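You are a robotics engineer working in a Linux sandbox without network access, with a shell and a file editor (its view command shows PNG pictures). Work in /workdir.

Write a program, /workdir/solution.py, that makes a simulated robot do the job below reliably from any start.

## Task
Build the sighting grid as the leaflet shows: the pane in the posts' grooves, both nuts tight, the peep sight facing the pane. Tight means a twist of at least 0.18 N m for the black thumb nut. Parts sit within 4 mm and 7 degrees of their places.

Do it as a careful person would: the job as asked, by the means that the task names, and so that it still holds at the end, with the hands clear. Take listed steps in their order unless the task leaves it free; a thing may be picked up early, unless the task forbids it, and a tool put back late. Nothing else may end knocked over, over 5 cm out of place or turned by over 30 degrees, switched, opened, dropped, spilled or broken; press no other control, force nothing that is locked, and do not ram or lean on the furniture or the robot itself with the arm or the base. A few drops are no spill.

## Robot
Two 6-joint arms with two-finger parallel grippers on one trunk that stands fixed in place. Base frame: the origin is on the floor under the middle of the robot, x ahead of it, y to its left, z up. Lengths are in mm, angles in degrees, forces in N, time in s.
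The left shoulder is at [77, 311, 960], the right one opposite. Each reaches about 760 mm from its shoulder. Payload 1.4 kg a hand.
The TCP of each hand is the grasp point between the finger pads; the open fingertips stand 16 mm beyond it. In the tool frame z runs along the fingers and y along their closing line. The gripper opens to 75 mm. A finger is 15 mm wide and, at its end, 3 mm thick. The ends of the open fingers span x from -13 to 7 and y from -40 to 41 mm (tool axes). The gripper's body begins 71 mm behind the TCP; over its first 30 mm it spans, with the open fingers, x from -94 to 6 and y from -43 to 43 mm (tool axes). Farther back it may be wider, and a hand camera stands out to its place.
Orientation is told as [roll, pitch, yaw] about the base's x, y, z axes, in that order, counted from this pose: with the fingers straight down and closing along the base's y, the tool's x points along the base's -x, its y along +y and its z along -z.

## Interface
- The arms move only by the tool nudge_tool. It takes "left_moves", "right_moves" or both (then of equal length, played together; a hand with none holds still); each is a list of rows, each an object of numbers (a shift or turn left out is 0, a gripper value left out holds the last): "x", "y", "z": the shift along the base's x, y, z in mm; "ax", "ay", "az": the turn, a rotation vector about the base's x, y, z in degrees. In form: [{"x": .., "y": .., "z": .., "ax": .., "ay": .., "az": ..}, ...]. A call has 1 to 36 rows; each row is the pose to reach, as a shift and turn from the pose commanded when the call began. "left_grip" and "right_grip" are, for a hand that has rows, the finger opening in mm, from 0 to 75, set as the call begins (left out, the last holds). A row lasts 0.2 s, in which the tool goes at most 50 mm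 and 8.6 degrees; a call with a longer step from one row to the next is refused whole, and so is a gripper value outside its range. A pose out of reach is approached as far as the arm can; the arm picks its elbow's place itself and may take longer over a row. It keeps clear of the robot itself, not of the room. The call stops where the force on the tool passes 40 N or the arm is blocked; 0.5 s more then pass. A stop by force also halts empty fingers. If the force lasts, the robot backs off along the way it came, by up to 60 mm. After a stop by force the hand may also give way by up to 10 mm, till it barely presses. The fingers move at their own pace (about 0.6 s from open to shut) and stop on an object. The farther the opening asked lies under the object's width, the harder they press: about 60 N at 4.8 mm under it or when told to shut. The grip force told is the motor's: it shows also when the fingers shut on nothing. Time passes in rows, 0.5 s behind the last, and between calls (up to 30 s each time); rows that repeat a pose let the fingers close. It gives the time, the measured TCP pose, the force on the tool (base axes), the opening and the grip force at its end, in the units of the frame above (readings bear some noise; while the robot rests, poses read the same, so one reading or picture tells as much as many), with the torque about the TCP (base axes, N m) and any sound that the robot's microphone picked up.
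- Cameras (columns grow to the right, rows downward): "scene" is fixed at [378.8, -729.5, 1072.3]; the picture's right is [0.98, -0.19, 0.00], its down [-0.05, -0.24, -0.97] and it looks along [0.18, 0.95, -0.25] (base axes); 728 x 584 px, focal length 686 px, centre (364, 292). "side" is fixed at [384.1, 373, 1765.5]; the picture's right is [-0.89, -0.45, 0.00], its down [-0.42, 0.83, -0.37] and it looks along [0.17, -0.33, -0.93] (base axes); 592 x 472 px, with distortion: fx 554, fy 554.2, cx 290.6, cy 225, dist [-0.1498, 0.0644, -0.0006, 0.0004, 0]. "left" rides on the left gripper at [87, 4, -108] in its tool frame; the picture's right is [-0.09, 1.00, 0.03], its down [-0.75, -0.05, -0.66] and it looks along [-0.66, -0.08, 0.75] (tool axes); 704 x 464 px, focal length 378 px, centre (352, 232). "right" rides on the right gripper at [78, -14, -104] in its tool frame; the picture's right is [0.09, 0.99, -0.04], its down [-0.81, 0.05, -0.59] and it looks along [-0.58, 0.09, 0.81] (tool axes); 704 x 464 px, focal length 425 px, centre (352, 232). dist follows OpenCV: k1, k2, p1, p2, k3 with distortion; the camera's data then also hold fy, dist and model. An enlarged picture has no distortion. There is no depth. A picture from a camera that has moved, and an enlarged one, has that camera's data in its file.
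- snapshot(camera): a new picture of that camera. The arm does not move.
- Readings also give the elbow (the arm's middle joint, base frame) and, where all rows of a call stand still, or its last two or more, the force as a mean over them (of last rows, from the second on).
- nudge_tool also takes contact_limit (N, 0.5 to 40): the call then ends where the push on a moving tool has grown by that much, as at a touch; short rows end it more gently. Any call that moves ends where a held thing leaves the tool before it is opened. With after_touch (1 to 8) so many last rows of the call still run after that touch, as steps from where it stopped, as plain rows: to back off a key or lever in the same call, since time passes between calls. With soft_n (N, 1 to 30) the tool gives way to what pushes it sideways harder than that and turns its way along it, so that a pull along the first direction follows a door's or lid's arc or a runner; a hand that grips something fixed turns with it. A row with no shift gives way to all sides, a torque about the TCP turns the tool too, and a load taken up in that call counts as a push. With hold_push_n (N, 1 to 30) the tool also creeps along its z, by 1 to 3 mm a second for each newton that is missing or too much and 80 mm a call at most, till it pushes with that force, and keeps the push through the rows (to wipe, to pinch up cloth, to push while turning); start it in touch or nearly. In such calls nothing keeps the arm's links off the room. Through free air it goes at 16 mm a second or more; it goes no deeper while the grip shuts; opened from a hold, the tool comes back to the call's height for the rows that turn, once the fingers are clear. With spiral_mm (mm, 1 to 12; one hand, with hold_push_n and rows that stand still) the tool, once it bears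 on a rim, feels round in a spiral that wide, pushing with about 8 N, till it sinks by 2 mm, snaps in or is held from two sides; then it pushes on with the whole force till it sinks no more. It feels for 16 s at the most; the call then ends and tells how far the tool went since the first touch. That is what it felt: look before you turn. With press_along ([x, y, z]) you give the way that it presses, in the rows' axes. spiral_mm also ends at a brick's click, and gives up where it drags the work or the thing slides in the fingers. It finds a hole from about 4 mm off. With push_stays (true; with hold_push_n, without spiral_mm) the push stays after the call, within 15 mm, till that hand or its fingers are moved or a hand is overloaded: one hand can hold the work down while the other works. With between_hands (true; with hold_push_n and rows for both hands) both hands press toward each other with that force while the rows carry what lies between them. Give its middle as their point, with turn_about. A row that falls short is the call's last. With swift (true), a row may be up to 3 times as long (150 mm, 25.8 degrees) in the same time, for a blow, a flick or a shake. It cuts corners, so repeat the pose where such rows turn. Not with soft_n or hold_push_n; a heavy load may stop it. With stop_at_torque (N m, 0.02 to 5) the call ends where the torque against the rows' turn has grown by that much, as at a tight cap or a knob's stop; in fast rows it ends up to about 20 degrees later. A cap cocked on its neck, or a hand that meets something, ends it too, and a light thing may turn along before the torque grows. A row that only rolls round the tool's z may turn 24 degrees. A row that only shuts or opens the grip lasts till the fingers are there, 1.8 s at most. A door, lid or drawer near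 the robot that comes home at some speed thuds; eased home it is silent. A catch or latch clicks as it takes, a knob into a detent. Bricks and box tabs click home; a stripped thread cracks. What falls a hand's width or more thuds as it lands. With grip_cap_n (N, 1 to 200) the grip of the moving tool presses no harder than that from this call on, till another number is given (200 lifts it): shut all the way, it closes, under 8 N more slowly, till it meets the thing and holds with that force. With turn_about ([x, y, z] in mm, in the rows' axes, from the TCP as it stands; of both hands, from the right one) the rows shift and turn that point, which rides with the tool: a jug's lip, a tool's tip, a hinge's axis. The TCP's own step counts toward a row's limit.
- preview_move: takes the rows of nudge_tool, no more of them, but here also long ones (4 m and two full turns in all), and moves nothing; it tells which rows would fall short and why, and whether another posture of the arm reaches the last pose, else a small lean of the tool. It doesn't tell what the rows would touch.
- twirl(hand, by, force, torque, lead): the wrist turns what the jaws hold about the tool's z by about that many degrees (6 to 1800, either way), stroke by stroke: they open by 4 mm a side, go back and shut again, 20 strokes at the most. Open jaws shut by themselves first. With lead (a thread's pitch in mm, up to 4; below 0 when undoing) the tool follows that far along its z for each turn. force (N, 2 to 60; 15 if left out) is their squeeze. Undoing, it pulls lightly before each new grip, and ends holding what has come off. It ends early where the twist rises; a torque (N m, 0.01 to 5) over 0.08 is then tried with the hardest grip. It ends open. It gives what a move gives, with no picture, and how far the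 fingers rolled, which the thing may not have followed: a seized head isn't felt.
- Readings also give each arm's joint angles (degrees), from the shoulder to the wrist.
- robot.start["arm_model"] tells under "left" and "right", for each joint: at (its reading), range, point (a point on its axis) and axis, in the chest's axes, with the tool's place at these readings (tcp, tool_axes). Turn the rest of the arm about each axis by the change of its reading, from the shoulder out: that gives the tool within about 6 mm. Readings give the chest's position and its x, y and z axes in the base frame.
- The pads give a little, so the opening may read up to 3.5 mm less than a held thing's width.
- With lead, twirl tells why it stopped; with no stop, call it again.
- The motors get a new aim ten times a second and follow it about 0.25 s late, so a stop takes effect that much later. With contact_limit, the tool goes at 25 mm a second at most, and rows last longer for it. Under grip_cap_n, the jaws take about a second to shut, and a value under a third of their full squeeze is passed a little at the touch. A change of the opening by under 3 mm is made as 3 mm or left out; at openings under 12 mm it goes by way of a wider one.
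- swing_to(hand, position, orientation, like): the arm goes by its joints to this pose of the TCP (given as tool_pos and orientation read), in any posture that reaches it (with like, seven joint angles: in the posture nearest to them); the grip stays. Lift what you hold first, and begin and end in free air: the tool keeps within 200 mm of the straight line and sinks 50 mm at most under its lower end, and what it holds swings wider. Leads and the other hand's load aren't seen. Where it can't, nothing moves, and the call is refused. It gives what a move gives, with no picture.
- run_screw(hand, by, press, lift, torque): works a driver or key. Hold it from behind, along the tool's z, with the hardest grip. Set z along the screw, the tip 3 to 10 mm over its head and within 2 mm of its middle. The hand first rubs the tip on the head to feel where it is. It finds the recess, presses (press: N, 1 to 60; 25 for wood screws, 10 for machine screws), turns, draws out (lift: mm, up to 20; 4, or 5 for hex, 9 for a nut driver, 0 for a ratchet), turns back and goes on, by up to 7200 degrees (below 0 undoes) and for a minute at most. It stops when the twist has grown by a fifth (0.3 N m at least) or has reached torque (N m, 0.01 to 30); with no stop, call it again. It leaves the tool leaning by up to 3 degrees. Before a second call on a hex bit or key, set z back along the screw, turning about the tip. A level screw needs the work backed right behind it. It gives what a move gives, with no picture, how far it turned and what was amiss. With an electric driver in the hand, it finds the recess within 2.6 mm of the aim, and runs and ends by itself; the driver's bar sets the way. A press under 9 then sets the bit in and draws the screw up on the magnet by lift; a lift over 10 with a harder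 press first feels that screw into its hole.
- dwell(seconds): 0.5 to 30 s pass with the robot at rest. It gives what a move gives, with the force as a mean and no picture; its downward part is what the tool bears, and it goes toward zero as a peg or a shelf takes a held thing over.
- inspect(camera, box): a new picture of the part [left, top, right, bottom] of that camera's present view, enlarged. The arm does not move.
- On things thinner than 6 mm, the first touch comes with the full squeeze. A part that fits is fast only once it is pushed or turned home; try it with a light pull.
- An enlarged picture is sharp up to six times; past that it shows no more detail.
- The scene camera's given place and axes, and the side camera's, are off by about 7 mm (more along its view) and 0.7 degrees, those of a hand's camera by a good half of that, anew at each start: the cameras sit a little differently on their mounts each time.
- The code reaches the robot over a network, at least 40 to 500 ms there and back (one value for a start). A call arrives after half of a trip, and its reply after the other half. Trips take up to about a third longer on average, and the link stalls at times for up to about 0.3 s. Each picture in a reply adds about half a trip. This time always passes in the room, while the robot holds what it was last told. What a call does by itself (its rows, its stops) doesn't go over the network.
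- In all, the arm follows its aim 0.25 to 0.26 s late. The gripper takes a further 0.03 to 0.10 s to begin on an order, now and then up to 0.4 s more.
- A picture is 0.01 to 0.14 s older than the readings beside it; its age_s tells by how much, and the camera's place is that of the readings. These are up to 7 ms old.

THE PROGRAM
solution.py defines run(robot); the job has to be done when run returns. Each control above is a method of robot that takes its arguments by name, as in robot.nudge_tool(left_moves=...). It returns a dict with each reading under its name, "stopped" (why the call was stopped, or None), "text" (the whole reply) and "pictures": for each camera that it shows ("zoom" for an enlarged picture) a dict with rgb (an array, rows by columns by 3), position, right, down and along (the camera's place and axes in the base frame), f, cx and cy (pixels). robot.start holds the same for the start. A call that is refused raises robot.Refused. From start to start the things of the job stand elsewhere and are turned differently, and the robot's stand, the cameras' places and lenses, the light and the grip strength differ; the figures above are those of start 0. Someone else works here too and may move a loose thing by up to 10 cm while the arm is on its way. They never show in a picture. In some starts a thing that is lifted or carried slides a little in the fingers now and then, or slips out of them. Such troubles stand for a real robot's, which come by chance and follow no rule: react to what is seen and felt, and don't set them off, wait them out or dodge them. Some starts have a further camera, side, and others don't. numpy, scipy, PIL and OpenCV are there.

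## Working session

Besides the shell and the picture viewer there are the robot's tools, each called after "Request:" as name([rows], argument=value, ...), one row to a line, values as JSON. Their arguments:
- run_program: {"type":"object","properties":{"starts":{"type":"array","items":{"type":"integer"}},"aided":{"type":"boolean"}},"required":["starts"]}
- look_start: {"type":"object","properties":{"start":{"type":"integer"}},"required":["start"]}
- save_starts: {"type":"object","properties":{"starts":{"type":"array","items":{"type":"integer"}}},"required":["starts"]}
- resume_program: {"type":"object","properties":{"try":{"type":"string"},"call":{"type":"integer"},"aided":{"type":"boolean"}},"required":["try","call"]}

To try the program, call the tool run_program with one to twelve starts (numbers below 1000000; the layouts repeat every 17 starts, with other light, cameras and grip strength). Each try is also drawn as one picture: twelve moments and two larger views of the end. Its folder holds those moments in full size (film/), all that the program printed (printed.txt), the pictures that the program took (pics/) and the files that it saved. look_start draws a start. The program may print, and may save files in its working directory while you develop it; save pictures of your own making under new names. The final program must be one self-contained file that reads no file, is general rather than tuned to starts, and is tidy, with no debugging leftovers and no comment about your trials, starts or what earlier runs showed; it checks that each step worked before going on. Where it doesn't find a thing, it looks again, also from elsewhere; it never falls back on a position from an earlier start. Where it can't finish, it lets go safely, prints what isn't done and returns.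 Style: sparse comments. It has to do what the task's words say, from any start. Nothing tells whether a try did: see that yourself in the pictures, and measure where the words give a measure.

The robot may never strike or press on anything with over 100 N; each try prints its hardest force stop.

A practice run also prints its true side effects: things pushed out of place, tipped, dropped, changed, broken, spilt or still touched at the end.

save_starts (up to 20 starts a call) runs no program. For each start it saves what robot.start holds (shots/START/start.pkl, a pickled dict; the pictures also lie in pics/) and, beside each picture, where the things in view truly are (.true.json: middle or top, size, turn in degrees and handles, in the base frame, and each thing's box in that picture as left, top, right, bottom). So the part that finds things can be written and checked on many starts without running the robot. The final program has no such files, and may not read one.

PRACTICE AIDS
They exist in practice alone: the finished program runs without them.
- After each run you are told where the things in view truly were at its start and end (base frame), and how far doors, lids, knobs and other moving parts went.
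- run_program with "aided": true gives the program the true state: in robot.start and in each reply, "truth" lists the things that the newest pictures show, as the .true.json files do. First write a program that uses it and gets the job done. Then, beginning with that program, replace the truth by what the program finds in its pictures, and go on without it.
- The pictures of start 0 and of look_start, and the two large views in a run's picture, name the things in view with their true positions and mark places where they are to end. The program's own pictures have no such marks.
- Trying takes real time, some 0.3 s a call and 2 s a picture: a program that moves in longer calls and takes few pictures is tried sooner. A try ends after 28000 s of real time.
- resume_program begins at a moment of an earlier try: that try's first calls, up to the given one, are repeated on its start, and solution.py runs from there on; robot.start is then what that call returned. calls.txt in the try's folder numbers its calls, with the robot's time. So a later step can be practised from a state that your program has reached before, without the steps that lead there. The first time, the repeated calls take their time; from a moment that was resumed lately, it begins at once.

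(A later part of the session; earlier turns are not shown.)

```bash
cd /workdir && cat src/90_job.py && cat exp/dbg.py exp/inj.py
```

```text
TOUR = np.array([(30, 5, 90, 70, -15, -5), (40, -5, 90, 80, 0, 55), (30, 20, 78, 85, 0, 0),
                 (20, 5, 90, 70, -15, -80), (-15, 0, 95, 80, -10, -60), (-25, -5, 95, 70, 0, -100)]) * DEG
PARTS = (("post", POST), ("post", POST), ("pane", PANE), ("rail", RAIL), ("nut", NUT), ("nut", NUT),
         ("stem", STEM), ("peep sight", PEEP))


class Job(Worker):
    """Follows the leaflet, and takes stock anew whenever a step goes wrong."""

    PATIENCE = 12

    def __init__(self, robot):
        super().__init__(robot)
        self.base, self.holder, self.stand, *self.parts = (
            Thing(name, shape, self.world.table)
            for name, shape in (("base", BASE), ("post holder", HOLDER), ("pane holder", STAND), *PARTS))
        self.failed, self.tight, self.homes, self.tows = [], [], {}, collections.Counter()

    def occupant(self, seat):
        return next((part for part in self.world.things if part.seat and part.seat.name == seat.name), None)

    def seats(self):
        """The seats in the leaflet's order. Each may be asked for once those before it are filled."""
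        sockets = [post_socket(self.base, index) for index in (0, 1)]
        yield from sockets
        posts = [self.occupant(seat) for seat in sockets]
        yield from (grooves(posts), studs(posts), stud(posts[0], 0), stud(posts[1], 1))
        foot = socket("in the base", STEM, self.base, 0, STEM_Y)
        yield foot
        yield pin(self.occupant(foot), self.base)

    def pending(self):
        """The first seat that is empty or whose nut isn't tight, or None."""
        for seat in self.seats():
            part = self.occupant(seat)
            if not part or part.shape is NUT and part not in self.tight:
                return seat
        return None

    def free_berths(self, shape):
        berths = [berth(host, index) for host in self.world.things for index in range(len(host.shape.berths))]
        return [seat for seat in berths if seat.shape is shape and not self.occupant(seat)]

    def free_homes(self, shape):
        """The empty places in the holders that such parts came from, in all the turns that fit."""
        return [seat.turned(quarters * np.pi / 2) for seat in self.homes.values()
                if seat.shape is shape and not self.occupant(seat) for quarters in range(4 if shape is POST else 1)]

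    def tour(self, variation):
        """Takes pictures of the whole table."""
        world = self.world
        for arm in world.arms:
            with contextlib.suppress(Setback):
                self.park(arm)
        pictures = [world.snapshot(camera) for camera in world.fixed]
        for arm in (arm for arm in world.arms if not arm.load):
            for stop in TOUR + variation * DEG * self.rng.uniform((-15, 0, -15, -25, -20, -20), (15, 15, 0, 0, 20, 20), TOUR.shape):
                with contextlib.suppress(Setback):
                    self.travel(arm, stop * arm.chain.sense[[0, 1, 1, 1, 0, 0]], 75)
                    pictures.append(world.snapshot(arm.side))
        return pictures

    def survey(self):
        """Finds everything that is not where it was believed to be."""
        world, everything = self.world, [self.base, self.stand, self.holder, *self.parts]
        for variation in (0, 1, 1):
            if world.things:
                world.belief.unlearn(0.1 + 0.2 * variation)
                self.unsettle(*world.resting, by=2)
            finder, start = Finder(world, self.tour(variation)), world.belief.state()
            if world.things:
                finder.register()
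            elif not finder.first(self.base):
                continue
            for group in (everything[:7], everything[7:]):
                if [thing for thing in group if not finder.confirms(thing) and self.search(finder, thing)]:
                    finder.start_afresh(start)
            world.clutter = Clutter(world, finder.views())
            world.belief.restore(finder.sound)
            trace("SURVEY", [thing.name for thing in everything if thing not in world.things], truth_check(world))
            if all(thing in world.things for thing in everything):
                return

    def search(self, finder, thing):
        """Looks for a thing in the seats where it may be, then on the table. What it holds goes with it."""
        world = self.world
        riders = [other for other in world.things if other.rests_on(thing)]
        world.forget(thing, *riders)
        seats = [thing.seat] + [move.seat for move in self.failed[-1:] if move.thing is thing] + self.free_berths(thing.shape)
        seats = [seat for seat in seats if seat and seat.hosts and all(host in world.things for host in seat.hosts)]
        if finder.among(thing, seats):
            if thing.seat.hosts[0] is self.holder:
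                world.turn_right(finder.pictures, thing, 4)
        elif thing.shape.rests and finder.find(thing):
            thing.seat = None
            if thing.shape.marks:
                world.turn_right(finder.pictures, thing, 4 if thing.shape is POST else 2)
        else:
            return False
        if not thing.shape.berths:
            world.things += riders
        return True

    def gets_shut_in(self, part):
        """Whether the finished frame would keep the hands from a part."""
        frame = self.base.T, np.array([-88, 36, 0]), np.array([88, 60, 165])
        return Choice(self.world, part, planned=[frame]).taking.min() > Choice(self.world, part).taking.min() + 1

    def put_aside(self, parts, planned=(), shelving=True):
        """Takes one of some parts out of the way, and tells whether it could. The rail may wait on the base."""
        for part in parts:
            choice = Choice(self.world, part, self.failed)
            on_base = choice.into([shelf(self.base)] * (part.shape is RAIL))
            move = shelving and on_base or choice.into(choice.spots(part.shape.rests[:1], planned)) or on_base
            if move:
                self.attempt(move)
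                return True
        return False

    def put_away(self, thing):
        """The best move that rids a hand of its load."""
        choice = Choice(self.world, thing)
        return choice.into(self.free_homes(thing.shape)) or choice.into(choice.spots(thing.shape.rests))

    def move_on(self, thing, seat):
        """What to do with a thing that is still in the hand: by turns, try its seat again or put it away."""
        again = Choice(self.world, thing).into([seat]) if thing.shape is seat.shape else None
        if again and sum(move.thing is thing for move in self.failed) % 2:
            return again
        return self.put_away(thing) or again

    def spare(self, seat):
        """The parts that could fill a seat."""
        placed = [self.occupant(earlier) for earlier in itertools.takewhile(lambda s: s.name != seat.name, self.seats())]
        return [part for part in self.world.things if part.shape is seat.shape and part not in placed]

    def move_toward(self, seat):
        choices = [Choice(self.world, part, self.failed) for part in self.spare(seat)]
        moves = [choice.into([seat]) for choice in choices]
        if not any(move and move.cost < 5 for move in moves):
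            wrongly = [seat.turned(quarters * np.pi / 2, "turned wrongly " + seat.name) for quarters in (1, 2, 3)]
            stopovers = wrongly + self.free_homes(POST) if seat.shape is POST else []
            moves = [choice.toward(seat, stopovers) for choice in choices]
        return min(filter(None, moves), key=lambda move: move.cost, default=None)

    def attempt(self, move):
        seat = move.thing.seat
        if seat and seat.hosts[0].shape.berths:
            self.homes.setdefault(seat.name, seat.turned(yaw_of(inv(seat.where()) @ move.thing.T)))
        try:
            self.carry(move)
        except Setback:
            self.failed.append(move)
            raise

    def tow(self, things):
        """Tows one of some things that lies awkwardly, or clears its way. Tells whether it did."""
        for thing in things:
            towing = (BaseTowing if thing is self.base else Towing)(self, thing)
            if not towing.arm or self.tows[thing] > 2:
                continue
            if parts := towing.in_the_way(towing.poses):
                return self.put_aside(parts, towing.swept(towing.poses), thing is not self.base)
            self.tows[thing] += 1
            towing.run()
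            return True
        return False

    def prepare(self):
        """Does one thing that is best done while the base is empty, and tells whether there was one."""
        loose = [part for part in self.parts if part in self.world.things and not part.seat]
        return self.tow([self.base, *loose]) or self.put_aside(filter(self.gets_shut_in, loose))

    def advance(self, seat):
        """Does the next thing toward filling a seat, or tightens the nut that is in it."""
        nut, load = self.occupant(seat), next((arm.load for arm in self.world.arms if arm.load), None)
        if nut:
            Screwing(self, nut).run()
            self.tight.append(nut)
        elif load or seat.name != next(self.seats()).name or not self.prepare():
            move = self.move_on(load, seat) if load else self.move_toward(seat)
            if (not move or move.cost > 5) and not load and self.tow(self.spare(seat)):
                return
            if not move:
                raise Setback(f"the part that goes {seat.name} is not found within reach")
            self.attempt(move)

    def withdraw(self):
        """Backs the hands off the work."""
        for arm in self.world.arms:
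            if arm.load and (arm.lost or arm.opening < 0.4 * HANDLING[arm.load.shape].width):
                arm.load.attach(self.world.table)
                self.world.forget(arm.load)
                arm.load = None
            with contextlib.suppress(Setback):
                if not arm.load:
                    arm.jaws(min(arm.opening + 22, 75) if arm.grip < 20 else arm.grip)
                if Space(self.world, arm).clearance(arm.q[None], arm.opening)[0] < 12:
                    arm.slide(backed_off(arm.T, 40))

    def build(self):
        """Goes on until a survey leaves nothing to do, or one seat has taken too many attempts."""
        for arm in self.world.arms:
            self.world.fit([arm.view], *arm.fingers.values())
        self.survey()
        attempts = collections.Counter()
        while self.base in self.world.things and (seat := self.pending()) and attempts[seat.name] < self.PATIENCE:
            attempts[seat.name] += 1
            try:
                self.advance(seat)
                if self.pending():
                    continue
            except Setback as setback:
                print(f"Setback: {setback}.")
                trace("SETBACK", setback)
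                self.withdraw()
            self.survey()

    def leave(self):
        """Sets down what the hands still hold, and takes them clear of the work."""
        for arm in self.world.arms * 2:
            with contextlib.suppress(Setback):
                if arm.load:
                    choice = Choice(self.world, arm.load)
                    move = self.put_away(arm.load) or choice.into(choice.spots([(np.eye(4), 2 * np.pi)]))
                    if move:
                        self.carry(move)
                self.park(arm)

    def report(self):
        if self.base not in self.world.things:
            return "Not done: the base is not found."
        seat = self.pending()
        if not seat:
            return "The sighting grid is built and both nuts are tight."
        what = "tightening the nut" if self.occupant(seat) else "putting the " + next(n for n, shape in PARTS if shape is seat.shape)
        return f"Not done: {what} {seat.name}, and the steps after that."


def run(robot):
    job = Job(robot)
    job.build()
    job.leave()
    print(job.report())
import pickle, time, os, types
np.set_printoptions(precision=2, suppress=True, linewidth=200)
U6 = spread(1, 1)
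DBG = dict(n=0, draw=True, dump=True, seen={}, t0=time.time(), log=None)
def trace(*a):
    if DBG['log'] is None: DBG['log'] = open('trace.txt', 'w')
    print('%5.0f' % (time.time()-DBG['t0']), *a, file=DBG['log'], flush=True)
class Dump(pickle.Pickler):
    def persistent_id(self, o):
        if isinstance(o, (type, Shape)):
            for k, v in list(globals().items())+[('FINGERS[%d]' % s, f) for s, f in FINGERS.items()]:
                if v is o: return k
        if o is DBG.get('robot') and o is not None: return 'None'
        if isinstance(o, Clutter):
            if not hasattr(o, 'saved') or not os.path.exists(DBG['dir']+o.saved):
                o.saved = 'c%04d' % DBG['n']; pickle.dump(o.__dict__, open(DBG['dir']+o.saved, 'wb'))
            return 'load_clutter(where+"%s")' % o.saved
        if isinstance(o, Picture):
            if not hasattr(o, 'saved'):
                DBG['p'] = DBG.get('p', 0)+1; o.saved = 'p%04d' % DBG['p']
                pickle.dump({k: v for k, v in o.__dict__.items() if k in ('camera', 'f', 'centre', 'rgb', 'bend', 'size', 'told', 'stances')}, open(DBG['dir']+o.saved, 'wb'))
            return 'load_picture(where+"%s")' % o.saved
    def reducer_override(self, o):
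        if isinstance(o, types.FunctionType) and '<locals>' in o.__qualname__:
            return Closure, (o.__qualname__.split('.<')[0], dict(zip(o.__code__.co_freevars, (c.cell_contents for c in o.__closure__))))
        return NotImplemented
class Closure:
    def __new__(cls, outer, cells):
        code = [c for c in eval(outer).__code__.co_consts if isinstance(c, types.CodeType)][0]
        return types.FunctionType(code, globals(), None, None, tuple(types.CellType(cells.get(k)) for k in code.co_freevars))
def load_clutter(f):
    p = Clutter.__new__(Clutter); p.__dict__.update(pickle.load(open(f, 'rb'))); return p
def load_picture(f):
    p = Picture.__new__(Picture); p.__dict__.update(pickle.load(open(f, 'rb'))); return p
def load_dump(where, name):
    class L(pickle.Unpickler):
        def persistent_load(self, k): return eval(k, globals(), dict(where=where))
    return L(open(where+name, 'rb')).load()
def dump(name, w, *rest):
    if w.robot is None: return
    import os
    DBG['robot'] = w.robot; DBG['dir'] = 'dump/'; os.makedirs('dump', exist_ok=True)
    with open('dump/'+name, 'wb') as f: Dump(f).dump((w, *rest))
def _evidence(self, width, f=Outline.evidence):
    DBG['seen'][id(self)] = self; return f(self, width)
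def _fit(world, pictures, *things, f=World.fit, **k):
    DBG['n'] += 1; DBG['seen'] = {}; T0 = things[0].T if things else None
    if DBG['dump']: dump('fit%03d' % DBG['n'], world, pictures, things)
    r = f(world, pictures, *things, **k); outlines = list(DBG['seen'].values())
    if not things: return r
    if len(things) > 3: trace('  fit', DBG['n'], 'all', pictures[0].camera, ' '.join('%s %.2f' % (o.thing.name[-4:], o.quality) for o in outlines))
    else: trace('  fit', DBG['n'], things[0].name[-5:], ' '.join('%s:%d/%.2f' % (o.picture.camera[:2], len(o), o.quality) for o in outlines), (step_between(T0, things[0].T)/U6).round(1))
    for o in outlines if DBG['draw'] else ():
        p = o.picture
        if not hasattr(p, 'drawn'): p.drawn = p.rgb[..., ::-1].copy(); p.file = 'fit%03d_%s_%d.jpg' % (DBG['n'], p.camera, pictures.index(p))
        for u, v in o.pixels: cv2.circle(p.drawn, (int(u*16), int(v*16)), 12, (255, 0, 255), -1, 16, 4)
        if world.robot: cv2.imwrite(p.file, p.drawn)
    return r
def _glide(a, path, speed=28., *r, f=Arm.glide, **k):
    q0 = a.q; f(a, path, speed, *r, **k)
    with open('glides.pkl', 'ab') as h: pickle.dump((a.side, q0, np.array(path), a.q, speed, a.drag.copy(), a.joints.weight(a.q)), h)
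def _read(a, r, f=Arm.read):
    x = [l for l in r.get('text', '').split('\n') if l and not l.startswith(('left_', 'right_', 'chest', 'clock', 'right joints', 'left joints'))]
    if x and r is not getattr(a, 'reply', r): trace('TEXT', x)
    f(a, r)
Outline.evidence, World.fit, Arm.glide, Arm.read = _evidence, _fit, _glide, _read
KIND={'grid frame base':BASE,'grooved post':POST,'grid pane':PANE,'top rail':RAIL,'sight stem':STEM,'peep sight':PEEP,'black thumb nut':NUT,'post holder':HOLDER,'pane holder':STAND}
def truth_check(world):
    tr = DBG.get('truth'); B = [t for t in world.things if t.shape is BASE]
    if not tr or not B: return ''
    x = [x for x in tr if KIND.get(x['name']) is BASE][-1]; M = upright(*x['centre'], x['yaw']*DEG)@inv(upright(*B[0].middle, yaw_of(B[0].T)))
    return 'base %d/%d ' % (norm(B[0].middle-x['centre']), yaw_of(M)/DEG)+' '.join('%.0f' % min([norm(at(M, t.middle)-x['centre']) for x in tr if KIND.get(x['name']) is t.shape]+[999]) for t in world.things)
def _snapshot(world, camera):
    r = world.robot.snapshot(camera=camera)
    for x in r.get('truth', ()):
        tr = DBG.setdefault('truth', [])
        if x['name'] in KIND and not any(y['name'] == x['name'] and norm(np.subtract(x['centre'], y['centre'])) < 1.5 for y in tr):
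            tr.append(x); print(DBG['n'], r['clock'] if 'clock' in r else '', x['name'], x['centre'], x['yaw'], x['tilt'], file=open('truth.txt', 'a'))
    return Picture(camera, r['pictures'][camera], world.stances)
World.snapshot = _snapshot
def _advance(job, seat, f=Job.advance):
    DBG['step'] = DBG.get('step', 0)+1; trace('STEP', DBG['step'], 'clock', max(a.reply['clock'] for a in job.world.arms)); dump('step%d' % DBG['step'], job.world, job); return f(job, seat)
def _free(job, f=Job.withdraw):
    DBG['free'] = DBG.get('free', 0)+1; trace('FREE', DBG['free'], 'clock', max(a.reply['clock'] for a in job.world.arms)); dump('free%d' % DBG['free'], job.world, job); return f(job)
Job.advance, Job.withdraw = _advance, _free
def resumed(robot, where, name):
    w, job = load_dump(where+'dump/', name); w.robot = robot
    for a in w.arms: a.robot = robot
    return job
Job.PATIENCE = 7
def _report(job, f=Job.report): return f(job)+' clock %d' % max(a.reply['clock'] for a in job.world.arms)
Job.report = _report
START = int(os.getcwd().split('start')[-1]) if 'start' in os.getcwd() else -1
NOSIDE = {21, 23, 27, 31, 33}
DROPS = {22: [('post', 'lift'), ('nut', 'lift'), ('peep sight', 'lift')], 24: [('stem', 'lift'), ('rail', 'lift'), ('pane', 'lift')],
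         26: [('nut', 'way'), ('stem', 'way'), ('peep sight', 'way')]}
_run = run
def run(robot):
    if START in NOSIDE: robot.start['pictures'].pop('side', None)
    _run(robot)
def _slip(arm, stage):
    todo = DROPS.get(START, [])
    if arm.load and (arm.load.name, stage) in todo:
        todo.remove((arm.load.name, stage)); trace('INJECT', arm.load.name, stage); print('inject', arm.load.name, stage)
        arm.jaws(arm.opening+9); arm.jaws(0, HANDLING[arm.load.shape].force)
def _pictures_of(job, arm, point, width, f=Worker.pictures_of):
    _slip(arm, 'lift'); return f(job, arm, point, width)
def _insert(job, arm, seat, f=Worker.insert):
    if (arm.load.name, 'way') in DROPS.get(START, []):
        arm.slide(shifted(arm.T, np.array([-12, 22, 5]))); _slip(arm, 'way')
    _slip(arm, 'hover'); return f(job, arm, seat)
Worker.pictures_of, Worker.insert = _pictures_of, _insert
```

```bash
cd /workdir && cat src/10_geom.py src/15_kin.py src/20_shapes.py src/25_parts.py
```

```text
"""Builds the sighting grid: posts, pane, top rail, thumb nuts, sight stem and peep sight.

Lengths are in mm and angles in radians. Poses are 4 x 4 matrices in the base frame.
"""
import collections
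import contextlib
import functools
import itertools

import cv2
import numpy as np
from scipy import ndimage
from scipy.linalg import block_diag
from scipy.spatial import ConvexHull
from scipy.spatial.distance import cdist
from scipy.spatial.transform import Rotation

DEG = np.pi / 180
UP = np.array([0.0, 0.0, 1.0])
FINGERS_DOWN = np.diag([-1.0, 1.0, -1.0])


def rot(axis, angle):
    """Rotation matrices about a coordinate axis, for one angle or an array of them."""
    angle = np.asarray(angle, float)
    i, j = (axis + 1) % 3, (axis + 2) % 3
    R = np.zeros(angle.shape + (3, 3))
    R[..., axis, axis] = 1
    R[..., i, i] = R[..., j, j] = np.cos(angle)
    R[..., j, i] = np.sin(angle)
    R[..., i, j] = -np.sin(angle)
    return R


def pose(p=(0, 0, 0), R=np.eye(3)):
    p, R = np.asarray(p, float), np.asarray(R, float)
    T = np.zeros(np.broadcast_shapes(p.shape[:-1], R.shape[:-2]) + (4, 4))
    T[..., :3, :3], T[..., :3, 3], T[..., 3, 3] = R, p, 1
    return T


def upright(x, y, z, yaw=0.0):
    return pose(np.stack(np.broadcast_arrays(x, y, z), -1), rot(2, yaw))


def inv(T):
    Rt = np.swapaxes(T[..., :3, :3], -1, -2)
    return pose(-(Rt @ T[..., :3, 3:])[..., 0], Rt)


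def apply(T, points):
    return points @ np.swapaxes(T[..., :3, :3], -1, -2) + T[..., None, :3, 3]


def at(T, point):
    return T[..., :3, :3] @ np.asarray(point, float) + T[..., :3, 3]


def exp_rot(v):
    return cv2.Rodrigues(np.asarray(v, float))[0]


def log_rot(R):
    return Rotation.from_matrix(R).as_rotvec()


def moved(T, step):
    """T shifted by step[:3] and turned about its own origin by step[3:], in the outer frame."""
    return pose(T[:3, 3] + step[:3], exp_rot(step[3:]) @ T[:3, :3])


def step_between(A, B):
    return np.r_[B[:3, 3] - A[:3, 3], log_rot(B[:3, :3] @ A[:3, :3].T)]


def lever(d):
    """Turns a step about one point into the same step about a point that lies d farther."""
    A = np.eye(6)
    A[:3, 3:] = [[0, d[2], -d[1]], [-d[2], 0, d[0]], [d[1], -d[0], 0]]
    return A


def axes_of(T):
    return np.kron(np.eye(2), T[:3, :3])


def spread(mm, degrees):
    return np.r_[np.ones(3) * mm, np.ones(3) * degrees * DEG]


def shifted(T, shift):
    return pose(T[..., :3, 3] + shift, T[..., :3, :3])


def yaw_of(T):
    return np.arctan2(T[..., 1, 0], T[..., 0, 0])


def tilt_of(T):
    return np.arccos(np.clip(T[..., 2, 2], -1, 1))


def wrap(angle, period=2 * np.pi):
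    return (angle + period / 2) % period - period / 2


def norm(v):
    return np.linalg.norm(v, axis=-1)


def unit(v):
    return v / np.maximum(norm(v), 1e-9)[..., None]
class Chain:
    """Kinematics of one arm, with both arms' joints counted in the right arm's sense."""

    def __init__(self, start, side):
        model = start["arm_model"][side]
        joints = [0, 1, 3, 4, 5, 6]
        mirror = 1 if side == "right" else -1
        self.sense = np.array([mirror, 1, 1, 1, mirror, mirror])
        self.zero = np.array([0, 0, 0, 0, 90, 0])
        point, axis = np.array(model["point"])[joints], np.array(model["axis"])[joints]
        ends = self.from_readings(np.array(model["range"]).T)
        self.low, self.high = ends.min(0), ends.max(0)
        wrist = point[4] + axis[4] * ((point[5] - point[4]) @ axis[4])
        upper, fore = point[2] - point[1], point[3] - point[2]
        self.root = np.round(np.r_[point[0, :2], point[1, 2]] + start["chest position"])
        self.offset = norm(point[1, :2] - point[0, :2])
        self.upper, self.fore, self.link = norm(upper), norm(fore), norm(wrist - point[3])
        self.bend = self.from_readings(model["at"])[2] - np.arccos(unit(upper) @ unit(fore))
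        self.tool = np.array(model["tool_axes"]) @ (model["tcp"] - wrist)

    def from_readings(self, angles):
        return (np.asarray(angles, float)[..., [0, 1, 3, 4, 5, 6]] - self.zero) * self.sense * DEG

    def frames(self, q):
        """The frames of the six links and of the tool, stacked along the third last axis."""
        q = np.asarray(q, float)
        steps = [pose(self.root, rot(2, q[..., 0])),
                 pose((self.offset, 0, 0), rot(1, q[..., 1])),
                 pose((0, 0, self.upper), rot(1, q[..., 2] - self.bend)),
                 pose((0, 0, self.fore), rot(1, q[..., 3] + self.bend)),
                 pose((0, 0, self.link), rot(0, q[..., 4])),
                 pose((0, 0, 0), rot(2, q[..., 5])),
                 pose(self.tool)]
        return np.stack(list(itertools.accumulate(steps, np.matmul)), axis=-3)

    def forward(self, q):
        return self.frames(q)[..., 6, :, :]

    def jacobian(self, q):
        F = self.frames(q)
        axes = F[range(6), :3, [2, 1, 1, 1, 0, 2]]
        return np.c_[np.cross(axes, F[6, :3, 3] - F[:6, :3, 3]), axes].T

    def inverse(self, T):
        """Joint angles for tool poses, and the angle they leave to the nearest limit."""
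        R = T[..., :3, :3]
        wrist = T[..., :3, 3] - R @ self.tool - self.root
        turn = np.arctan2(wrist[..., 1], wrist[..., 0])
        L = rot(2, -turn) @ R
        pitch = np.arctan2(L[..., 0, 2], L[..., 2, 2]) % (2 * np.pi)
        lean = -np.arcsin(np.clip(L[..., 1, 2], -1, 1))
        roll = np.arctan2(L[..., 1, 0], L[..., 1, 1])
        out = norm(wrist[..., :2]) - self.offset - self.link * np.sin(pitch)
        up = wrist[..., 2] - self.link * np.cos(pitch)
        cos = (out ** 2 + up ** 2 - self.upper ** 2 - self.fore ** 2) / (2 * self.upper * self.fore)
        elbow = np.arccos(np.clip(cos, -1, 1))
        shoulder = np.arctan2(out, up) - np.arctan2(self.fore * np.sin(elbow), self.upper + self.fore * np.cos(elbow))
        q = np.stack([turn, shoulder, elbow + self.bend, pitch - shoulder - elbow - self.bend, lean, roll], -1)
        room = np.minimum(q - self.low, self.high - q).min(-1)
        return q, np.minimum(room, np.where(cos < 1, elbow, 1 - cos) - 12 * DEG)
def square(w, d=None, x=0.0, y=0.0):
    return np.array([[1, -1], [1, 1], [-1, 1], [-1, -1]]) * [w / 2, (d or w) / 2] + [x, y]


def circle(diameter, x=0.0, y=0.0, sides=24):
    a = np.arange(sides) * 2 * np.pi / sides
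    return np.c_[np.cos(a), np.sin(a)] * diameter / 2 * (1 + (np.pi / sides) ** 2 / 3) + [x, y]


def rings(outline, low, high, T):
    return [apply(T, np.c_[outline, np.full(len(outline), z)]) for z in (low, high)]


class Solid:
    """The convex hull of some corners."""

    def __init__(self, corners):
        self.corners = np.asarray(corners, float)
        self.planes = np.unique(ConvexHull(self.corners).equations.round(6), axis=0)

    def outside(self, points):
        """How far each point is outside, at the least."""
        return (points @ self.planes[:, :3].T + self.planes[:, 3]).max(-1)

    def blocks(self, eye, points, margin):
        """Whether it lies between the eye and each point."""
        normal, offset = self.planes[:, :3], self.planes[:, 3] - margin
        a, b = normal @ eye + offset, points @ normal.T + offset
        t = a / np.where(np.abs(a - b) < 1e-9, 1e-9, a - b)
        enter = np.where((a > 0) & (b <= 0), t, 0).max(1)
        leave = np.where((a <= 0) & (b > 0), t, 1).min(1)
        return (enter < leave) & ~((a > 0) & (b > 0)).any(1)


class Shape:
    """A part as solids, and as points along the edges that a camera can see."""

    SPACING = 0.8

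    def __init__(self, colour, period=2 * np.pi):
        self.colour, self.period = colour, period
        self.solids, self.boxes, self.holes, self.rests, self.marks, self.berths = [], [], [], [], [], []
        self.edges = np.zeros((0, 17))

    def add(self, outline, low, high, T=np.eye(4), plain=False):
        """A prism. A plain one shows only its contour."""
        return self.fill(outline, low, high, T).draw(outline, low, high, T, plain)

    def fill(self, outline, low, high, T):
        """The room that a prism takes."""
        corners = np.vstack(rings(outline, low, high, T))
        self.boxes.append((corners.min(0), corners.max(0)))
        self.solids.append(Solid(corners))
        return self

    def draw(self, outline, low, high, T, plain, dark=False):
        """The edges of a prism. Those of a dark one count only against a lighter ground."""
        bottom, top = rings(outline, low, high, T)
        sides = unit(np.cross(np.roll(bottom, -1, 0) - bottom, top - bottom))
        for i in range(len(outline)):
            j = (i + 1) % len(outline)
            edges = [(bottom[i], bottom[j], -T[:3, 2], plain), (top[i], top[j], T[:3, 2], plain)]
            if np.cross(sides[i], sides[j]) @ T[:3, 2] > 0:
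                edges.append((bottom[j], top[j], sides[j], plain or len(outline) > 12))
            for a, b, face, faint in edges:
                self.line(a, b, sides[i], face, faint, dark * -(sides[i] + face))
        return self

    def hole(self, outline, z):
        """The rim of a dark opening in a top face."""
        ring = np.c_[outline, np.full(len(outline), z)]
        self.holes.append((ring.mean(0), np.ptp(outline[:, 0])))
        for a, b in zip(ring, np.roll(ring, -1, 0)):
            self.line(a, b, UP, UP, False, unit(np.cross(UP, b - a)))
        return self

    def mark(self, point, normal, aside):
        """A dark spot on a face, which is lighter to both sides of it. It tells which way round the part is."""
        self.marks.append(np.array([point, normal, aside], float))
        return self

    def resting(self, period, about_x=0, about_y=0):
        """A way to lie on the table, which looks the same again after a turn by period."""
        R = rot(0, about_x * DEG) @ rot(1, about_y * DEG)
        self.rests.append((pose((*-(R @ self.middle)[:2], -(self.corners @ R[2]).min(initial=0)), R), period))
        return self

    def line(self, a, b, face1, face2, plain, dark=(0, 0, 0)):
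        n = max(1, round(norm(b - a) / self.SPACING))
        points = a + (b - a) * ((np.arange(n) + 0.5) / n)[:, None]
        rest = np.r_[unit(b - a), face1, face2, dark, plain, norm(b - a) / n]
        self.edges = np.vstack([self.edges, np.c_[points, np.tile(rest, (n, 1))]])

    def corners(self):
        return np.vstack([s.corners for s in self.solids])

    def middle(self):
        return (self.corners.min(0) + self.corners.max(0)) / 2

    def radius(self):
        return norm(self.corners - self.middle).max()

    def sketch(self):
        """A few points that span the part."""
        points = self.edges[:, :3]
        return points[np.unique(np.round(points / 12), axis=0, return_index=True)[1]]

    def core(self):
        """A few points well inside the part."""
        points = np.random.default_rng(0).uniform(self.corners.min(0), self.corners.max(0), (2000, 3))
        depth = -np.min([solid.outside(points) for solid in self.solids], 0)
        points, chosen = points[depth > max(1, 0.15 * depth.max())], [0]
        while len(chosen) < 32:
            chosen.append(cdist(points, points[chosen]).min(1).argmax())
        return points[chosen] + 0.08 * (self.middle - points[chosen])
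BASE_TOP = 22.0
POST_X, POST_Y, STEM_Y = 74.0, 48.0, -52.0
TENON, POST_TOP, THREAD_TOP, STUD_TOP = 16.0, 126.0, 147.5, 155.0
PANE_HEIGHT, RAIL_HEIGHT, NUT_HEIGHT = 108.0, 15.0, 16.0
STEM_TOP, PIN_TOP = 42.0, 53.0
ON_EDGE = pose(R=rot(0, np.pi / 2))
IN_PANE = pose((0, 0, PANE_HEIGHT / 2)) @ ON_EDGE
GROOVED = np.array([[12, -12], [12, -2.2], [6.2, -2.2], [6.2, 2.2], [12, 2.2], [12, 12], [-12, 12], [-12, -12]])

BASE = (Shape("wood").add(square(200, 150), 0, BASE_TOP)
        .hole(square(17.2, x=POST_X, y=POST_Y), BASE_TOP)
        .hole(square(17.2, x=-POST_X, y=POST_Y), BASE_TOP)
        .hole(square(12.9, y=STEM_Y), BASE_TOP))
POST = (Shape("wood").add(GROOVED, TENON, POST_TOP)
        .add(square(16), 0.6, TENON, plain=True)
        .add(circle(5.8), POST_TOP, STUD_TOP - 0.5, plain=True))
PANE = (Shape("black", np.pi)
        .draw(square(134, PANE_HEIGHT), -1.5, 1.5, IN_PANE, plain=True, dark=True)
        .draw(square(116.6, 94.8)[::-1], -1.5, 1.5, IN_PANE, plain=True, dark=True)
        .fill(square(8.7, PANE_HEIGHT, x=62.65), -1.5, 1.5, IN_PANE).fill(square(134, 6.6, y=50.7), -1.5, 1.5, IN_PANE)
        .fill(square(8.7, PANE_HEIGHT, x=-62.65), -1.5, 1.5, IN_PANE).fill(square(134, 6.6, y=-50.7), -1.5, 1.5, IN_PANE)
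        .fill(square(104, 82), -0.5, 0.5, IN_PANE))
RAIL = (Shape("wood", np.pi).add(square(176, 24), 0, RAIL_HEIGHT)
        .hole(circle(7.6, POST_X), RAIL_HEIGHT).hole(circle(7.6, -POST_X), RAIL_HEIGHT))
NUT = (Shape("black", 0).add(circle(25.7), 5.8, NUT_HEIGHT - 0.8).add(circle(15.8), 0, 5.8, plain=True)
       .hole(circle(6.8), NUT_HEIGHT))
STEM = (Shape("wood", np.pi / 2).add(square(17.7), TENON + 0.4, STEM_TOP - 0.4)
        .add(square(11.8), 0.6, TENON + 0.4, plain=True)
        .add(square(8), STEM_TOP - 0.4, PIN_TOP - 0.5, plain=True))
PEEP = Shape("brass", np.pi).add(square(18), 0, 16.8).add(circle(28.2, y=30), -2, 2, ON_EDGE)
HOLDER = Shape("white", np.pi).add(square(56, 176), 0, 21)
STAND = Shape("white", np.pi).add(square(60, 156), 0, 24)
TRUNK = (Shape("black").add(square(245, 880, x=42.5), 795, 880).add(square(110, 100, x=-5), 880, 1700)
         .add(square(110, 100, 65, 300), 880, 1000).add(square(110, 100, 65, -300), 880, 1000))

for spot in ((POST_X, POST_Y), (-POST_X, POST_Y), (0, STEM_Y)):
    BASE.mark((*spot, BASE_TOP), UP, (16, 0, 0))
for level in range(40, 125, 12):
    POST.mark((12, 0, level), (1, 0, 0), (0, 7, 0))

HOLDER.berths = [(POST, pose((0, y, 5))) for y in (-62, 0, 62)]
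STAND.berths = [(PANE, upright(0, 0, 4, np.pi / 2))]

BASE.resting(np.pi)
HOLDER.resting(np.pi)
STAND.resting(np.pi)
POST.resting(2 * np.pi, about_y=90)
RAIL.resting(np.pi)
NUT.resting(0).resting(0, 180).resting(2 * np.pi, 90)
STEM.resting(np.pi / 2).resting(2 * np.pi, 90)
PEEP.resting(np.pi).resting(2 * np.pi, 97).resting(2 * np.pi, about_y=80.5)

FINGER_BACK = np.array([[7, 2.3, 15], [7, 4.5, 4], [7, 6.1, -8], [7, 12.7, -25], [7, 21.6, -46], [7, 24.7, -60]])
FINGER_SLOPE = np.array([[7, 0, 16], [-4.6, 0, 16], [-10.3, 0, 10], [-18.7, 0, 0], [-26.9, 0, -13], [-43.8, 0, -38]])


def finger_shape(side):
    """A finger, with its pad in the plane y = 0."""
    shape, mirror = Shape("black"), np.array([1.0, side, 1.0])
    x, y, _ = np.eye(3)
    for line, faces in ((FINGER_BACK * mirror, (x, x)), (FINGER_SLOPE * mirror, (y, -y))):
        for a, b in zip(line, line[1:]):
            shape.line(a, b, *faces, False)
    root = [[7, 0, -62], [-66, 0, -62], [-66, 12, -62]]
    shape.solids.append(Solid(np.vstack([FINGER_BACK, FINGER_SLOPE, root]) * mirror))
    return shape


FINGERS = {side: finger_shape(side) for side in (1, -1)}
PALM = Shape("black").add(square(106, 90, x=-44), -90, -59)
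```

```bash
cd /workdir && cat src/30_vision.py src/40_belief.py
```

```text
class Picture:
    """A picture without distortion, with the camera's pose as the robot tells it."""

    BINS = 8

    def __init__(self, camera, data, stances=()):
        self.camera, self.stances = camera, stances
        self.f, self.centre = data["f"], np.array([data["cx"], data["cy"]]) - 0.5
        self.rgb = np.ascontiguousarray(data["rgb"])
        self.bend = data.get("dist", (0, 0))[:2]
        if "dist" in data:
            given, wanted = (np.array([[self.f, 0, self.centre[0]], [0, fy, self.centre[1]], [0, 0, 1]])
                             for fy in (data["fy"], self.f))
            self.rgb = cv2.undistort(self.rgb, given, np.asarray(data["dist"], float), None, wanted)
        self.size = np.array(self.rgb.shape[1::-1])
        u, _, v = np.linalg.svd(np.c_[data["right"], data["down"], data["along"]])
        self.told = pose(data["position"], u @ v)

    def project(self, points):
        """Pixels of points that are given in the camera's frame."""
        return self.centre + self.f * points[..., :2] / np.maximum(points[..., 2:], 1.0)

    def through_lens(self, point):
        """The pixel of a point in the picture as the camera takes it."""
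        r2 = (point[:2] @ point[:2]) / point[2] ** 2
        return self.centre + (self.project(point) - self.centre) * (1 + self.bend[0] * r2 + self.bend[1] * r2 ** 2)

    def holds(self, pixels, margin=0):
        return ((pixels >= margin) & (pixels <= self.size - 1 - margin)).all(-1)

    def smooth(self):
        return cv2.GaussianBlur(np.float32(255 * (np.arange(256) / 255) ** 0.75)[self.rgb], (0, 0), 0.8)

    def rays(self, step):
        """Directions in the camera's frame for every step-th pixel."""
        pixels = np.stack(np.meshgrid(*(np.arange(0, n, step) for n in self.size)), -1) + (step - 1) / 2
        return np.dstack([(pixels - self.centre) / self.f, np.ones(pixels.shape[:2])])

    def edge_distance(self):
        """For each direction of an edge's normal, the distance to the nearest such edge in tenths of a pixel."""
        soft = cv2.GaussianBlur(self.smooth, (0, 0), 0.7)
        dx, dy = (cv2.Sobel(soft, cv2.CV_32F, i, 1 - i) for i in (1, 0))
        xx, yy, xy = (np.einsum("ijk,ijk->ij", a, b) for a, b in ((dx, dx), (dy, dy), (dx, dy)))
        angle, strength = np.arctan2(2 * xy, xx - yy) / 2, np.sqrt(xx + yy)
        edges = cv2.Canny(np.int16(strength * np.cos(angle)), np.int16(strength * np.sin(angle)), 45, 70, L2gradient=True) > 0
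        sector = np.where(edges, np.floor(angle / np.pi * self.BINS) % self.BINS, -1).astype(np.int8)
        blanks = (np.uint8((sector != k) & (sector != (k - 1) % self.BINS)) for k in range(self.BINS))
        return np.stack([cv2.convertScaleAbs(cv2.distanceTransform(blank, cv2.DIST_L2, 3), alpha=10) for blank in blanks])

    def edge_score(self, pixels, normals, reach):
        """Near 1 for pixels that lie on an edge of their direction, 0 beyond reach of one."""
        sector = np.round(np.arctan2(normals[..., 1], normals[..., 0]) / np.pi * self.BINS).astype(int) % self.BINS
        u, v = np.moveaxis(np.clip(pixels + 0.5, 0, self.size - 1).astype(int), -1, 0)
        return np.where(self.holds(pixels), np.maximum(1 - self.edge_distance[sector, v, u] / (10 * reach), 0), 0.2)


def behind_balls(eye, points, balls):
    rays, centres = np.float32(points - eye), np.float32(balls[:, :3] - eye)
    along = unit(rays) @ centres.T
    reach = np.clip(along, 0, norm(rays)[:, None])
    return (reach * (2 * along - reach) > np.float32((centres ** 2).sum(1) - balls[:, 3] ** 2)).any(1)


def hidden(eye, points, solids, balls):
    """Whether any of the solids (shape, pose, margin) or balls lies between the eye and each point."""
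    covered, rays = behind_balls(eye, points, balls), unit(points - eye)
    for shape, T, margin in solids:
        middle = at(T, shape.middle) - eye
        near = np.flatnonzero(~covered & (middle @ middle - (rays @ middle) ** 2 < (shape.radius + 2 * abs(margin)) ** 2))
        if len(near):
            local_eye, local = at(inv(T), eye), apply(inv(T), points[near])
            covered[near] = np.any([solid.blocks(local_eye, local, margin) for solid in shape.solids], 0)
    return covered


class Outline:
    """The edges of one part where a picture should show them."""

    def __init__(self, picture, eye, shape, T, solids, balls, gap=5.0):
        self.picture = picture
        e = shape.edges
        M = inv(eye) @ T
        points = apply(M, e[:, :3])
        to_eye = unit(inv(M)[:3, 3] - e[:, :3])
        face1, face2 = (to_eye * e[:, 6:9]).sum(1), (to_eye * e[:, 9:12]).sum(1)
        contour = face1 * face2 <= 0
        pixels = picture.project(points)
        length = norm(picture.project(points + 0.1 * e[:, 3:6] @ M[:3, :3].T) - pixels) * 10 * e[:, 16]
        keep = contour | ((np.minimum(face1, face2) > 0.12) & (e[:, 15] == 0))
        keep &= (points[:, 2] > 20) & picture.holds(pixels, 4)
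        gap = np.clip(length[keep].sum() / 60, 2.0, max(gap, length[keep].sum() / 400))
        keep &= np.arange(len(e)) * 0.618034 % 1 < length / gap
        index = np.flatnonzero(keep)
        index = index[~hidden(eye[:3, 3], apply(T, e[index, :3]), solids, balls)]
        self.points, self.tangents = e[index, :3], e[index, 3:6]
        self.dark = e[index, 12:15]
        self.place(eye, T)

    def __len__(self):
        return len(self.points)

    def place(self, eye, T):
        """Sets the pixels, their normals, and how they move with a step of the part."""
        lever = self.points @ T[:3, :3].T
        points = (lever + T[:3, 3] - eye[:3, 3]) @ eye[:3, :3]
        self.pixels = self.picture.project(points)
        depth = np.maximum(points[:, 2:], 1.0)
        slide = (eye[:3, :2].T - (points[:, :2] / depth)[:, :, None] * eye[:3, 2]) * (self.picture.f / depth)[:, :, None]
        self.scale = self.picture.f / depth[:, 0]
        self.flow = np.concatenate([slide, np.cross(lever[:, None], slide)], 2)
        along = unit(np.einsum("nij,nj->ni", slide, self.tangents @ T[:3, :3].T))
        self.normals = np.c_[-along[:, 1], along[:, 0]]
        self.rows = np.einsum("ni,nij->nj", self.normals, self.flow)
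        self.polarity = np.sign((self.rows[:, :3] * (self.dark @ T[:3, :3].T)).sum(1))

    def search(self, reach):
        """Finds the steps in colour along each normal."""
        self.offsets = np.arange(-reach - 2, reach + 3, dtype=float)
        across = self.pixels[:, None] + self.offsets[:, None] * self.normals[:, None]
        along = np.c_[self.normals[:, 1], -self.normals[:, 0]][:, None]
        profile = np.mean([cv2.remap(self.picture.smooth, np.float32(across + k * along), None, cv2.INTER_LINEAR,
                                     borderMode=cv2.BORDER_REPLICATE) for k in (-1.5, 0, 1.5)], 0)
        slope = (profile[:, 2:] - profile[:, :-2]) / 2
        size = norm(slope)
        before, here, after = size[:, :-2], size[:, 1:-1], size[:, 2:]
        peak = (here >= before) & (here > after) & (slope[:, 1:-1].sum(2) * self.polarity[:, None] <= 0)
        self.strength = peak * np.clip((here - 2) / 7, 0, 1) * np.sqrt(here / (here.max(1, keepdims=True) + 1e-6))
        self.offsets = self.offsets[2:-2] + peak * (before - after) / np.minimum(2 * (before + after - 2 * here), -1e-6)
        self.origin = self.pixels

    def match(self, width):
        """For each point, the way to the likeliest step and how well that fits."""
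        way = self.offsets - ((self.pixels - self.origin) * self.normals).sum(1)[:, None]
        weight = self.strength / (1 + (way / width) ** 2) ** 2
        best = np.arange(len(way)), weight.argmax(1)
        return way[best], weight[best]

    def evidence(self, width):
        """The normal equations for a step of the part, and the share found of its worst direction of edges."""
        way, weight = self.match(width * max(1.0, 0.3 * self.scale.mean()))
        found, sought = (self.normals.T @ (self.normals * w[:, None]) + 2 * w.mean() * np.eye(2)
                         for w in (weight, np.ones(len(self))))
        self.quality = np.linalg.eigvals(np.linalg.solve(sought, found)).real.min()
        weight = weight * min(0.5, 30 / len(self)) / (0.4 ** 2 + (0.15 * self.scale) ** 2)
        return self.rows.T @ (self.rows * weight[:, None]), self.rows.T @ (weight * way), self.quality


def best_shift(outlines, flows, rng):
    """The mix of the modes in flows (each one standard deviation) that lays the outlines best on edges."""
    across = np.vstack([np.einsum("ni,nij->nj", o.normals, flow) for o, flow in zip(outlines, flows)])
    power, modes = np.linalg.eigh(across.T @ across / len(across))
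    size, modes = np.sqrt(np.maximum(power[:-9:-1], 1e-9)), modes[:, :-9:-1]
    if size[0] < 0.8:
        return np.zeros(len(modes))
    telling = ((across @ modes) ** 2 / (size ** 2 + 0.5)).sum(1) + 0.2
    picks = np.split(rng.random(len(across)) < 170 * telling / telling.sum(), np.cumsum([len(o) for o in outlines])[:-1])
    flows = [np.float32(flow[pick] @ modes).reshape(-1, len(size)).T for flow, pick in zip(flows, picks)]
    reach = np.clip(size[0] / 1.8, 3, 14)
    tries = rng.normal(size=(int(np.clip(40 * np.prod(1 + 2 * size / reach), 300, 6000)), len(size))) * 1.3
    tries[0] = 0
    while True:
        score = np.hstack([o.picture.edge_score(np.float32(o.pixels[pick]) + (np.float32(tries) @ flow).reshape(len(tries), -1, 2),
                                                o.normals[pick], reach)
                           for o, flow, pick in zip(outlines, flows, picks)]).mean(1)
        best = tries[np.argsort(0.004 * (tries ** 2).sum(1) - score)[:16]]
        if reach <= 2.0:
            return modes @ best[0]
        tries = np.vstack([best, np.repeat(best, 30, 0) + rng.normal(size=(480, len(size))) * np.minimum(0.25 * reach / size, 0.6)])
        reach *= 0.8
class Belief:
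    """A Kalman filter for corrections to everything that is only roughly known."""

    def __init__(self):
        self.P, self.prior, self.members = np.zeros((0, 0)), np.zeros(0), []

    def enrol(self, member, deviation):
        self.members.append(member)
        self.P, self.prior = block_diag(self.P, np.diag(np.square(deviation))), np.r_[self.prior, deviation]
        return slice(len(self.P) - len(deviation), len(self.P))

    def correct(self, step):
        for member in self.members:
            member.correct(step[member.span])

    def unlearn(self, share):
        """Brings back a share of the doubt that there was at the outset."""
        self.P += np.diag((share * self.prior) ** 2)

    def state(self):
        return [member.local.copy() for member in self.members], self.P.copy()

    def restore(self, state):
        for member, local in zip(self.members, state[0]):
            member.local = local.copy()
        self.P = state[1].copy()

    def replace(self, span, slopes):
        """The members of span become this linear function of the state."""
        self.P[span] = slopes @ self.P
        self.P[:, span] = self.P @ slopes.T

    def given(self, information):
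        P = np.linalg.solve(np.eye(len(self.P)) + self.P @ information, self.P)
        return (P + P.T) / 2

    def measure(self, slopes, miss, deviation):
        """Learns that the linear function slopes of the state is miss."""
        J = slopes / deviation[:, None]
        self.P = self.given(J.T @ J)
        self.correct(self.P @ J.T @ (miss / deviation))

    def root(self):
        values, vectors = np.linalg.eigh(self.P)
        return vectors * np.sqrt(np.maximum(values, 0))


class Frame:
    """An uncertain pose within a parent frame. Its corrections go along its own axes."""

    def __init__(self, belief, parent, local, deviation):
        self.belief, self.parent, self.local = belief, parent, local
        self.span = belief.enrol(self, deviation)

    @property
    def T(self):
        return self.parent.T @ self.local if self.parent else self.local

    @property
    def place(self):
        return self.T[:3, 3]

    def correct(self, step):
        self.local = self.local @ pose(step[:3], exp_rot(step[3:]))

    def slopes(self, point):
        """How the state moves the frame, as a step about a point."""
        T = self.T
        J = self.parent.slopes(point) if self.parent else np.zeros((6, len(self.belief.P)))
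        J[:, self.span] += lever(point - T[:3, 3]) @ axes_of(T)
        return J

    def slopes_from(self, other):
        return self.slopes(self.place) - other.slopes(self.place)

    def doubt(self, other, point):
        """Standard deviations of the pose as seen from another frame, about a point."""
        J = self.slopes(point) - other.slopes(point)
        return np.sqrt(np.abs(((J @ self.belief.P) * J).sum(1)))

    def confine(self, other, T, deviation, about=None):
        """Learns that it lies near a pose that goes with another frame, along the axes of about."""
        about = T if about is None else about
        M = axes_of(about).T @ lever(about[:3, 3] - self.place)
        self.belief.measure(M @ self.slopes_from(other), M @ step_between(self.T, T), deviation)

    def attach(self, parent):
        T = self.T
        self.belief.replace(self.span, axes_of(T).T @ self.slopes_from(parent))
        self.parent, self.local = parent, inv(parent.T) @ T

    def relabel(self, turn):
        """Turns the frame about its origin by a known amount."""
        self.belief.replace(self.span, axes_of(turn).T @ np.eye(len(self.belief.P))[self.span])
        self.local = self.local @ turn

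    def loosen(self, deviation, about=None):
        """Allows for an unseen move, along the axes of the pose about and about its origin."""
        T = self.T
        about = T if about is None else about
        M = axes_of(T).T @ lever(T[:3, 3] - about[:3, 3]) @ axes_of(about) * deviation
        self.belief.P[self.span, self.span] += M @ M.T

    def assume(self, parent, T, deviation, about=None):
        """Forgets what was known and starts from a guess."""
        self.belief.replace(self.span, np.zeros((6, len(self.belief.P))))
        self.parent, self.local = parent, inv(parent.T) @ T
        self.loosen(deviation, about)


class Thing(Frame):
    def __init__(self, name, shape, parent, local=np.eye(4), deviation=np.zeros(6)):
        super().__init__(parent.belief, parent, local, deviation)
        self.name, self.shape, self.seat = name, shape, None

    @property
    def middle(self):
        return at(self.T, self.shape.middle)

    def rests_on(self, other):
        return self.parent is other or isinstance(self.parent, Thing) and self.parent.rests_on(other)


class Joints:
    """The true angles of an arm's joints: the readings plus offset, gain, sag, play and a rest that wanders."""

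    MASSES = [(1, 1.5, (0, 0, 132)), (2, 1.0, (0, 0, 125)), (3, 0.47, (-50, 0, 60)), (4, 0.37, (0, 0, 0)),
              (5, 0.7, (0, 0, 80))]
    USUAL = np.array([0, 30, 85, 40, 0, 0]) * DEG
    PLAY_LAG = np.array([0.15, 1.0, 0.7, 0.7, 0.5, 0.6]) * DEG
    WANDER = np.array([0.06, 0.08, 0.08, 0.15, 0.15, 0.15]) * DEG

    def __init__(self, belief, chain):
        self.belief, self.chain = belief, chain
        self.shoulder = Frame(belief, None, pose(chain.root), spread((8, 8, 3), 0.4))
        self.local = DEG * np.array([[0] * 6, [0] * 6, [0, 0.1, 0.05, 0.4, 0.1, 0],
                                     [-0.19, -0.07, -0.03, -0.04, -0.11, -0.09], [0] * 6])
        deviation = DEG * np.array([[1, 1, 1, 2.2, 1.3, 1.3], [0.4] * 6, [0, 0.06, 0.08, 0.25, 0.25, 0],
                                    [0.03] * 6, self.WANDER / DEG])
        self.span = belief.enrol(self, deviation.ravel())
        self.read = self.seen_at = self.USUAL
        self.present = self.causes(self.read, np.zeros(6))

    def weight(self, q):
        """Roughly the torque of gravity on each joint, in N m."""
        F = self.chain.frames(q)
        axes, torque = F[range(6), :3, [2, 1, 1, 1, 0, 2]], np.zeros(6)
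        for link, mass, centre in self.MASSES:
            arm = at(F[link], centre) - F[:link + 1, :3, 3]
            torque[:link + 1] += 0.00981 * mass * (arm[:, 0] * axes[:link + 1, 1] - arm[:, 1] * axes[:link + 1, 0])
        return torque

    def causes(self, q, lag):
        return np.array([np.ones(6), q - self.USUAL, self.weight(q), np.tanh(lag / self.PLAY_LAG), np.ones(6)])

    def to_reading(self, q):
        return q - (self.local * self.causes(q - self.local[0], np.zeros(6))).sum(0)

    @property
    def q(self):
        return self.read + (self.local * self.present).sum(0)

    @property
    def mount(self):
        return self.shoulder.T @ pose(-self.chain.root)

    @property
    def T(self):
        return self.mount @ self.chain.forward(self.q)

    def jacobian(self, point):
        return lever(point - self.T[:3, 3]) @ axes_of(self.mount) @ self.chain.jacobian(self.q)

    def slopes(self, point):
        J = self.shoulder.slopes(point)
        J[:, self.span] += np.tile(self.jacobian(point), len(self.local)) * self.present.ravel()
        return J

    def correct(self, step):
        self.local = self.local + step.reshape(self.local.shape)

    def loosen(self, deviation, keep=1.0):
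        """Keeps a share of the unexplained rest, and allows for more of it."""
        rest = slice(self.span.stop - 6, self.span.stop)
        self.local[-1] *= keep
        self.belief.replace(rest, keep * np.eye(len(self.belief.P))[rest])
        self.belief.P[rest, rest] += np.eye(6) * deviation ** 2

    def wander(self):
        """Lets the unexplained rest fade by how far the arm has gone since it was last seen."""
        way, self.seen_at = norm(self.read - self.seen_at), self.read
        if way > 0:
            keep = 0.92 * np.exp(-way / 0.6)
            self.loosen(np.sqrt(1 - keep ** 2) * self.WANDER, keep)
```

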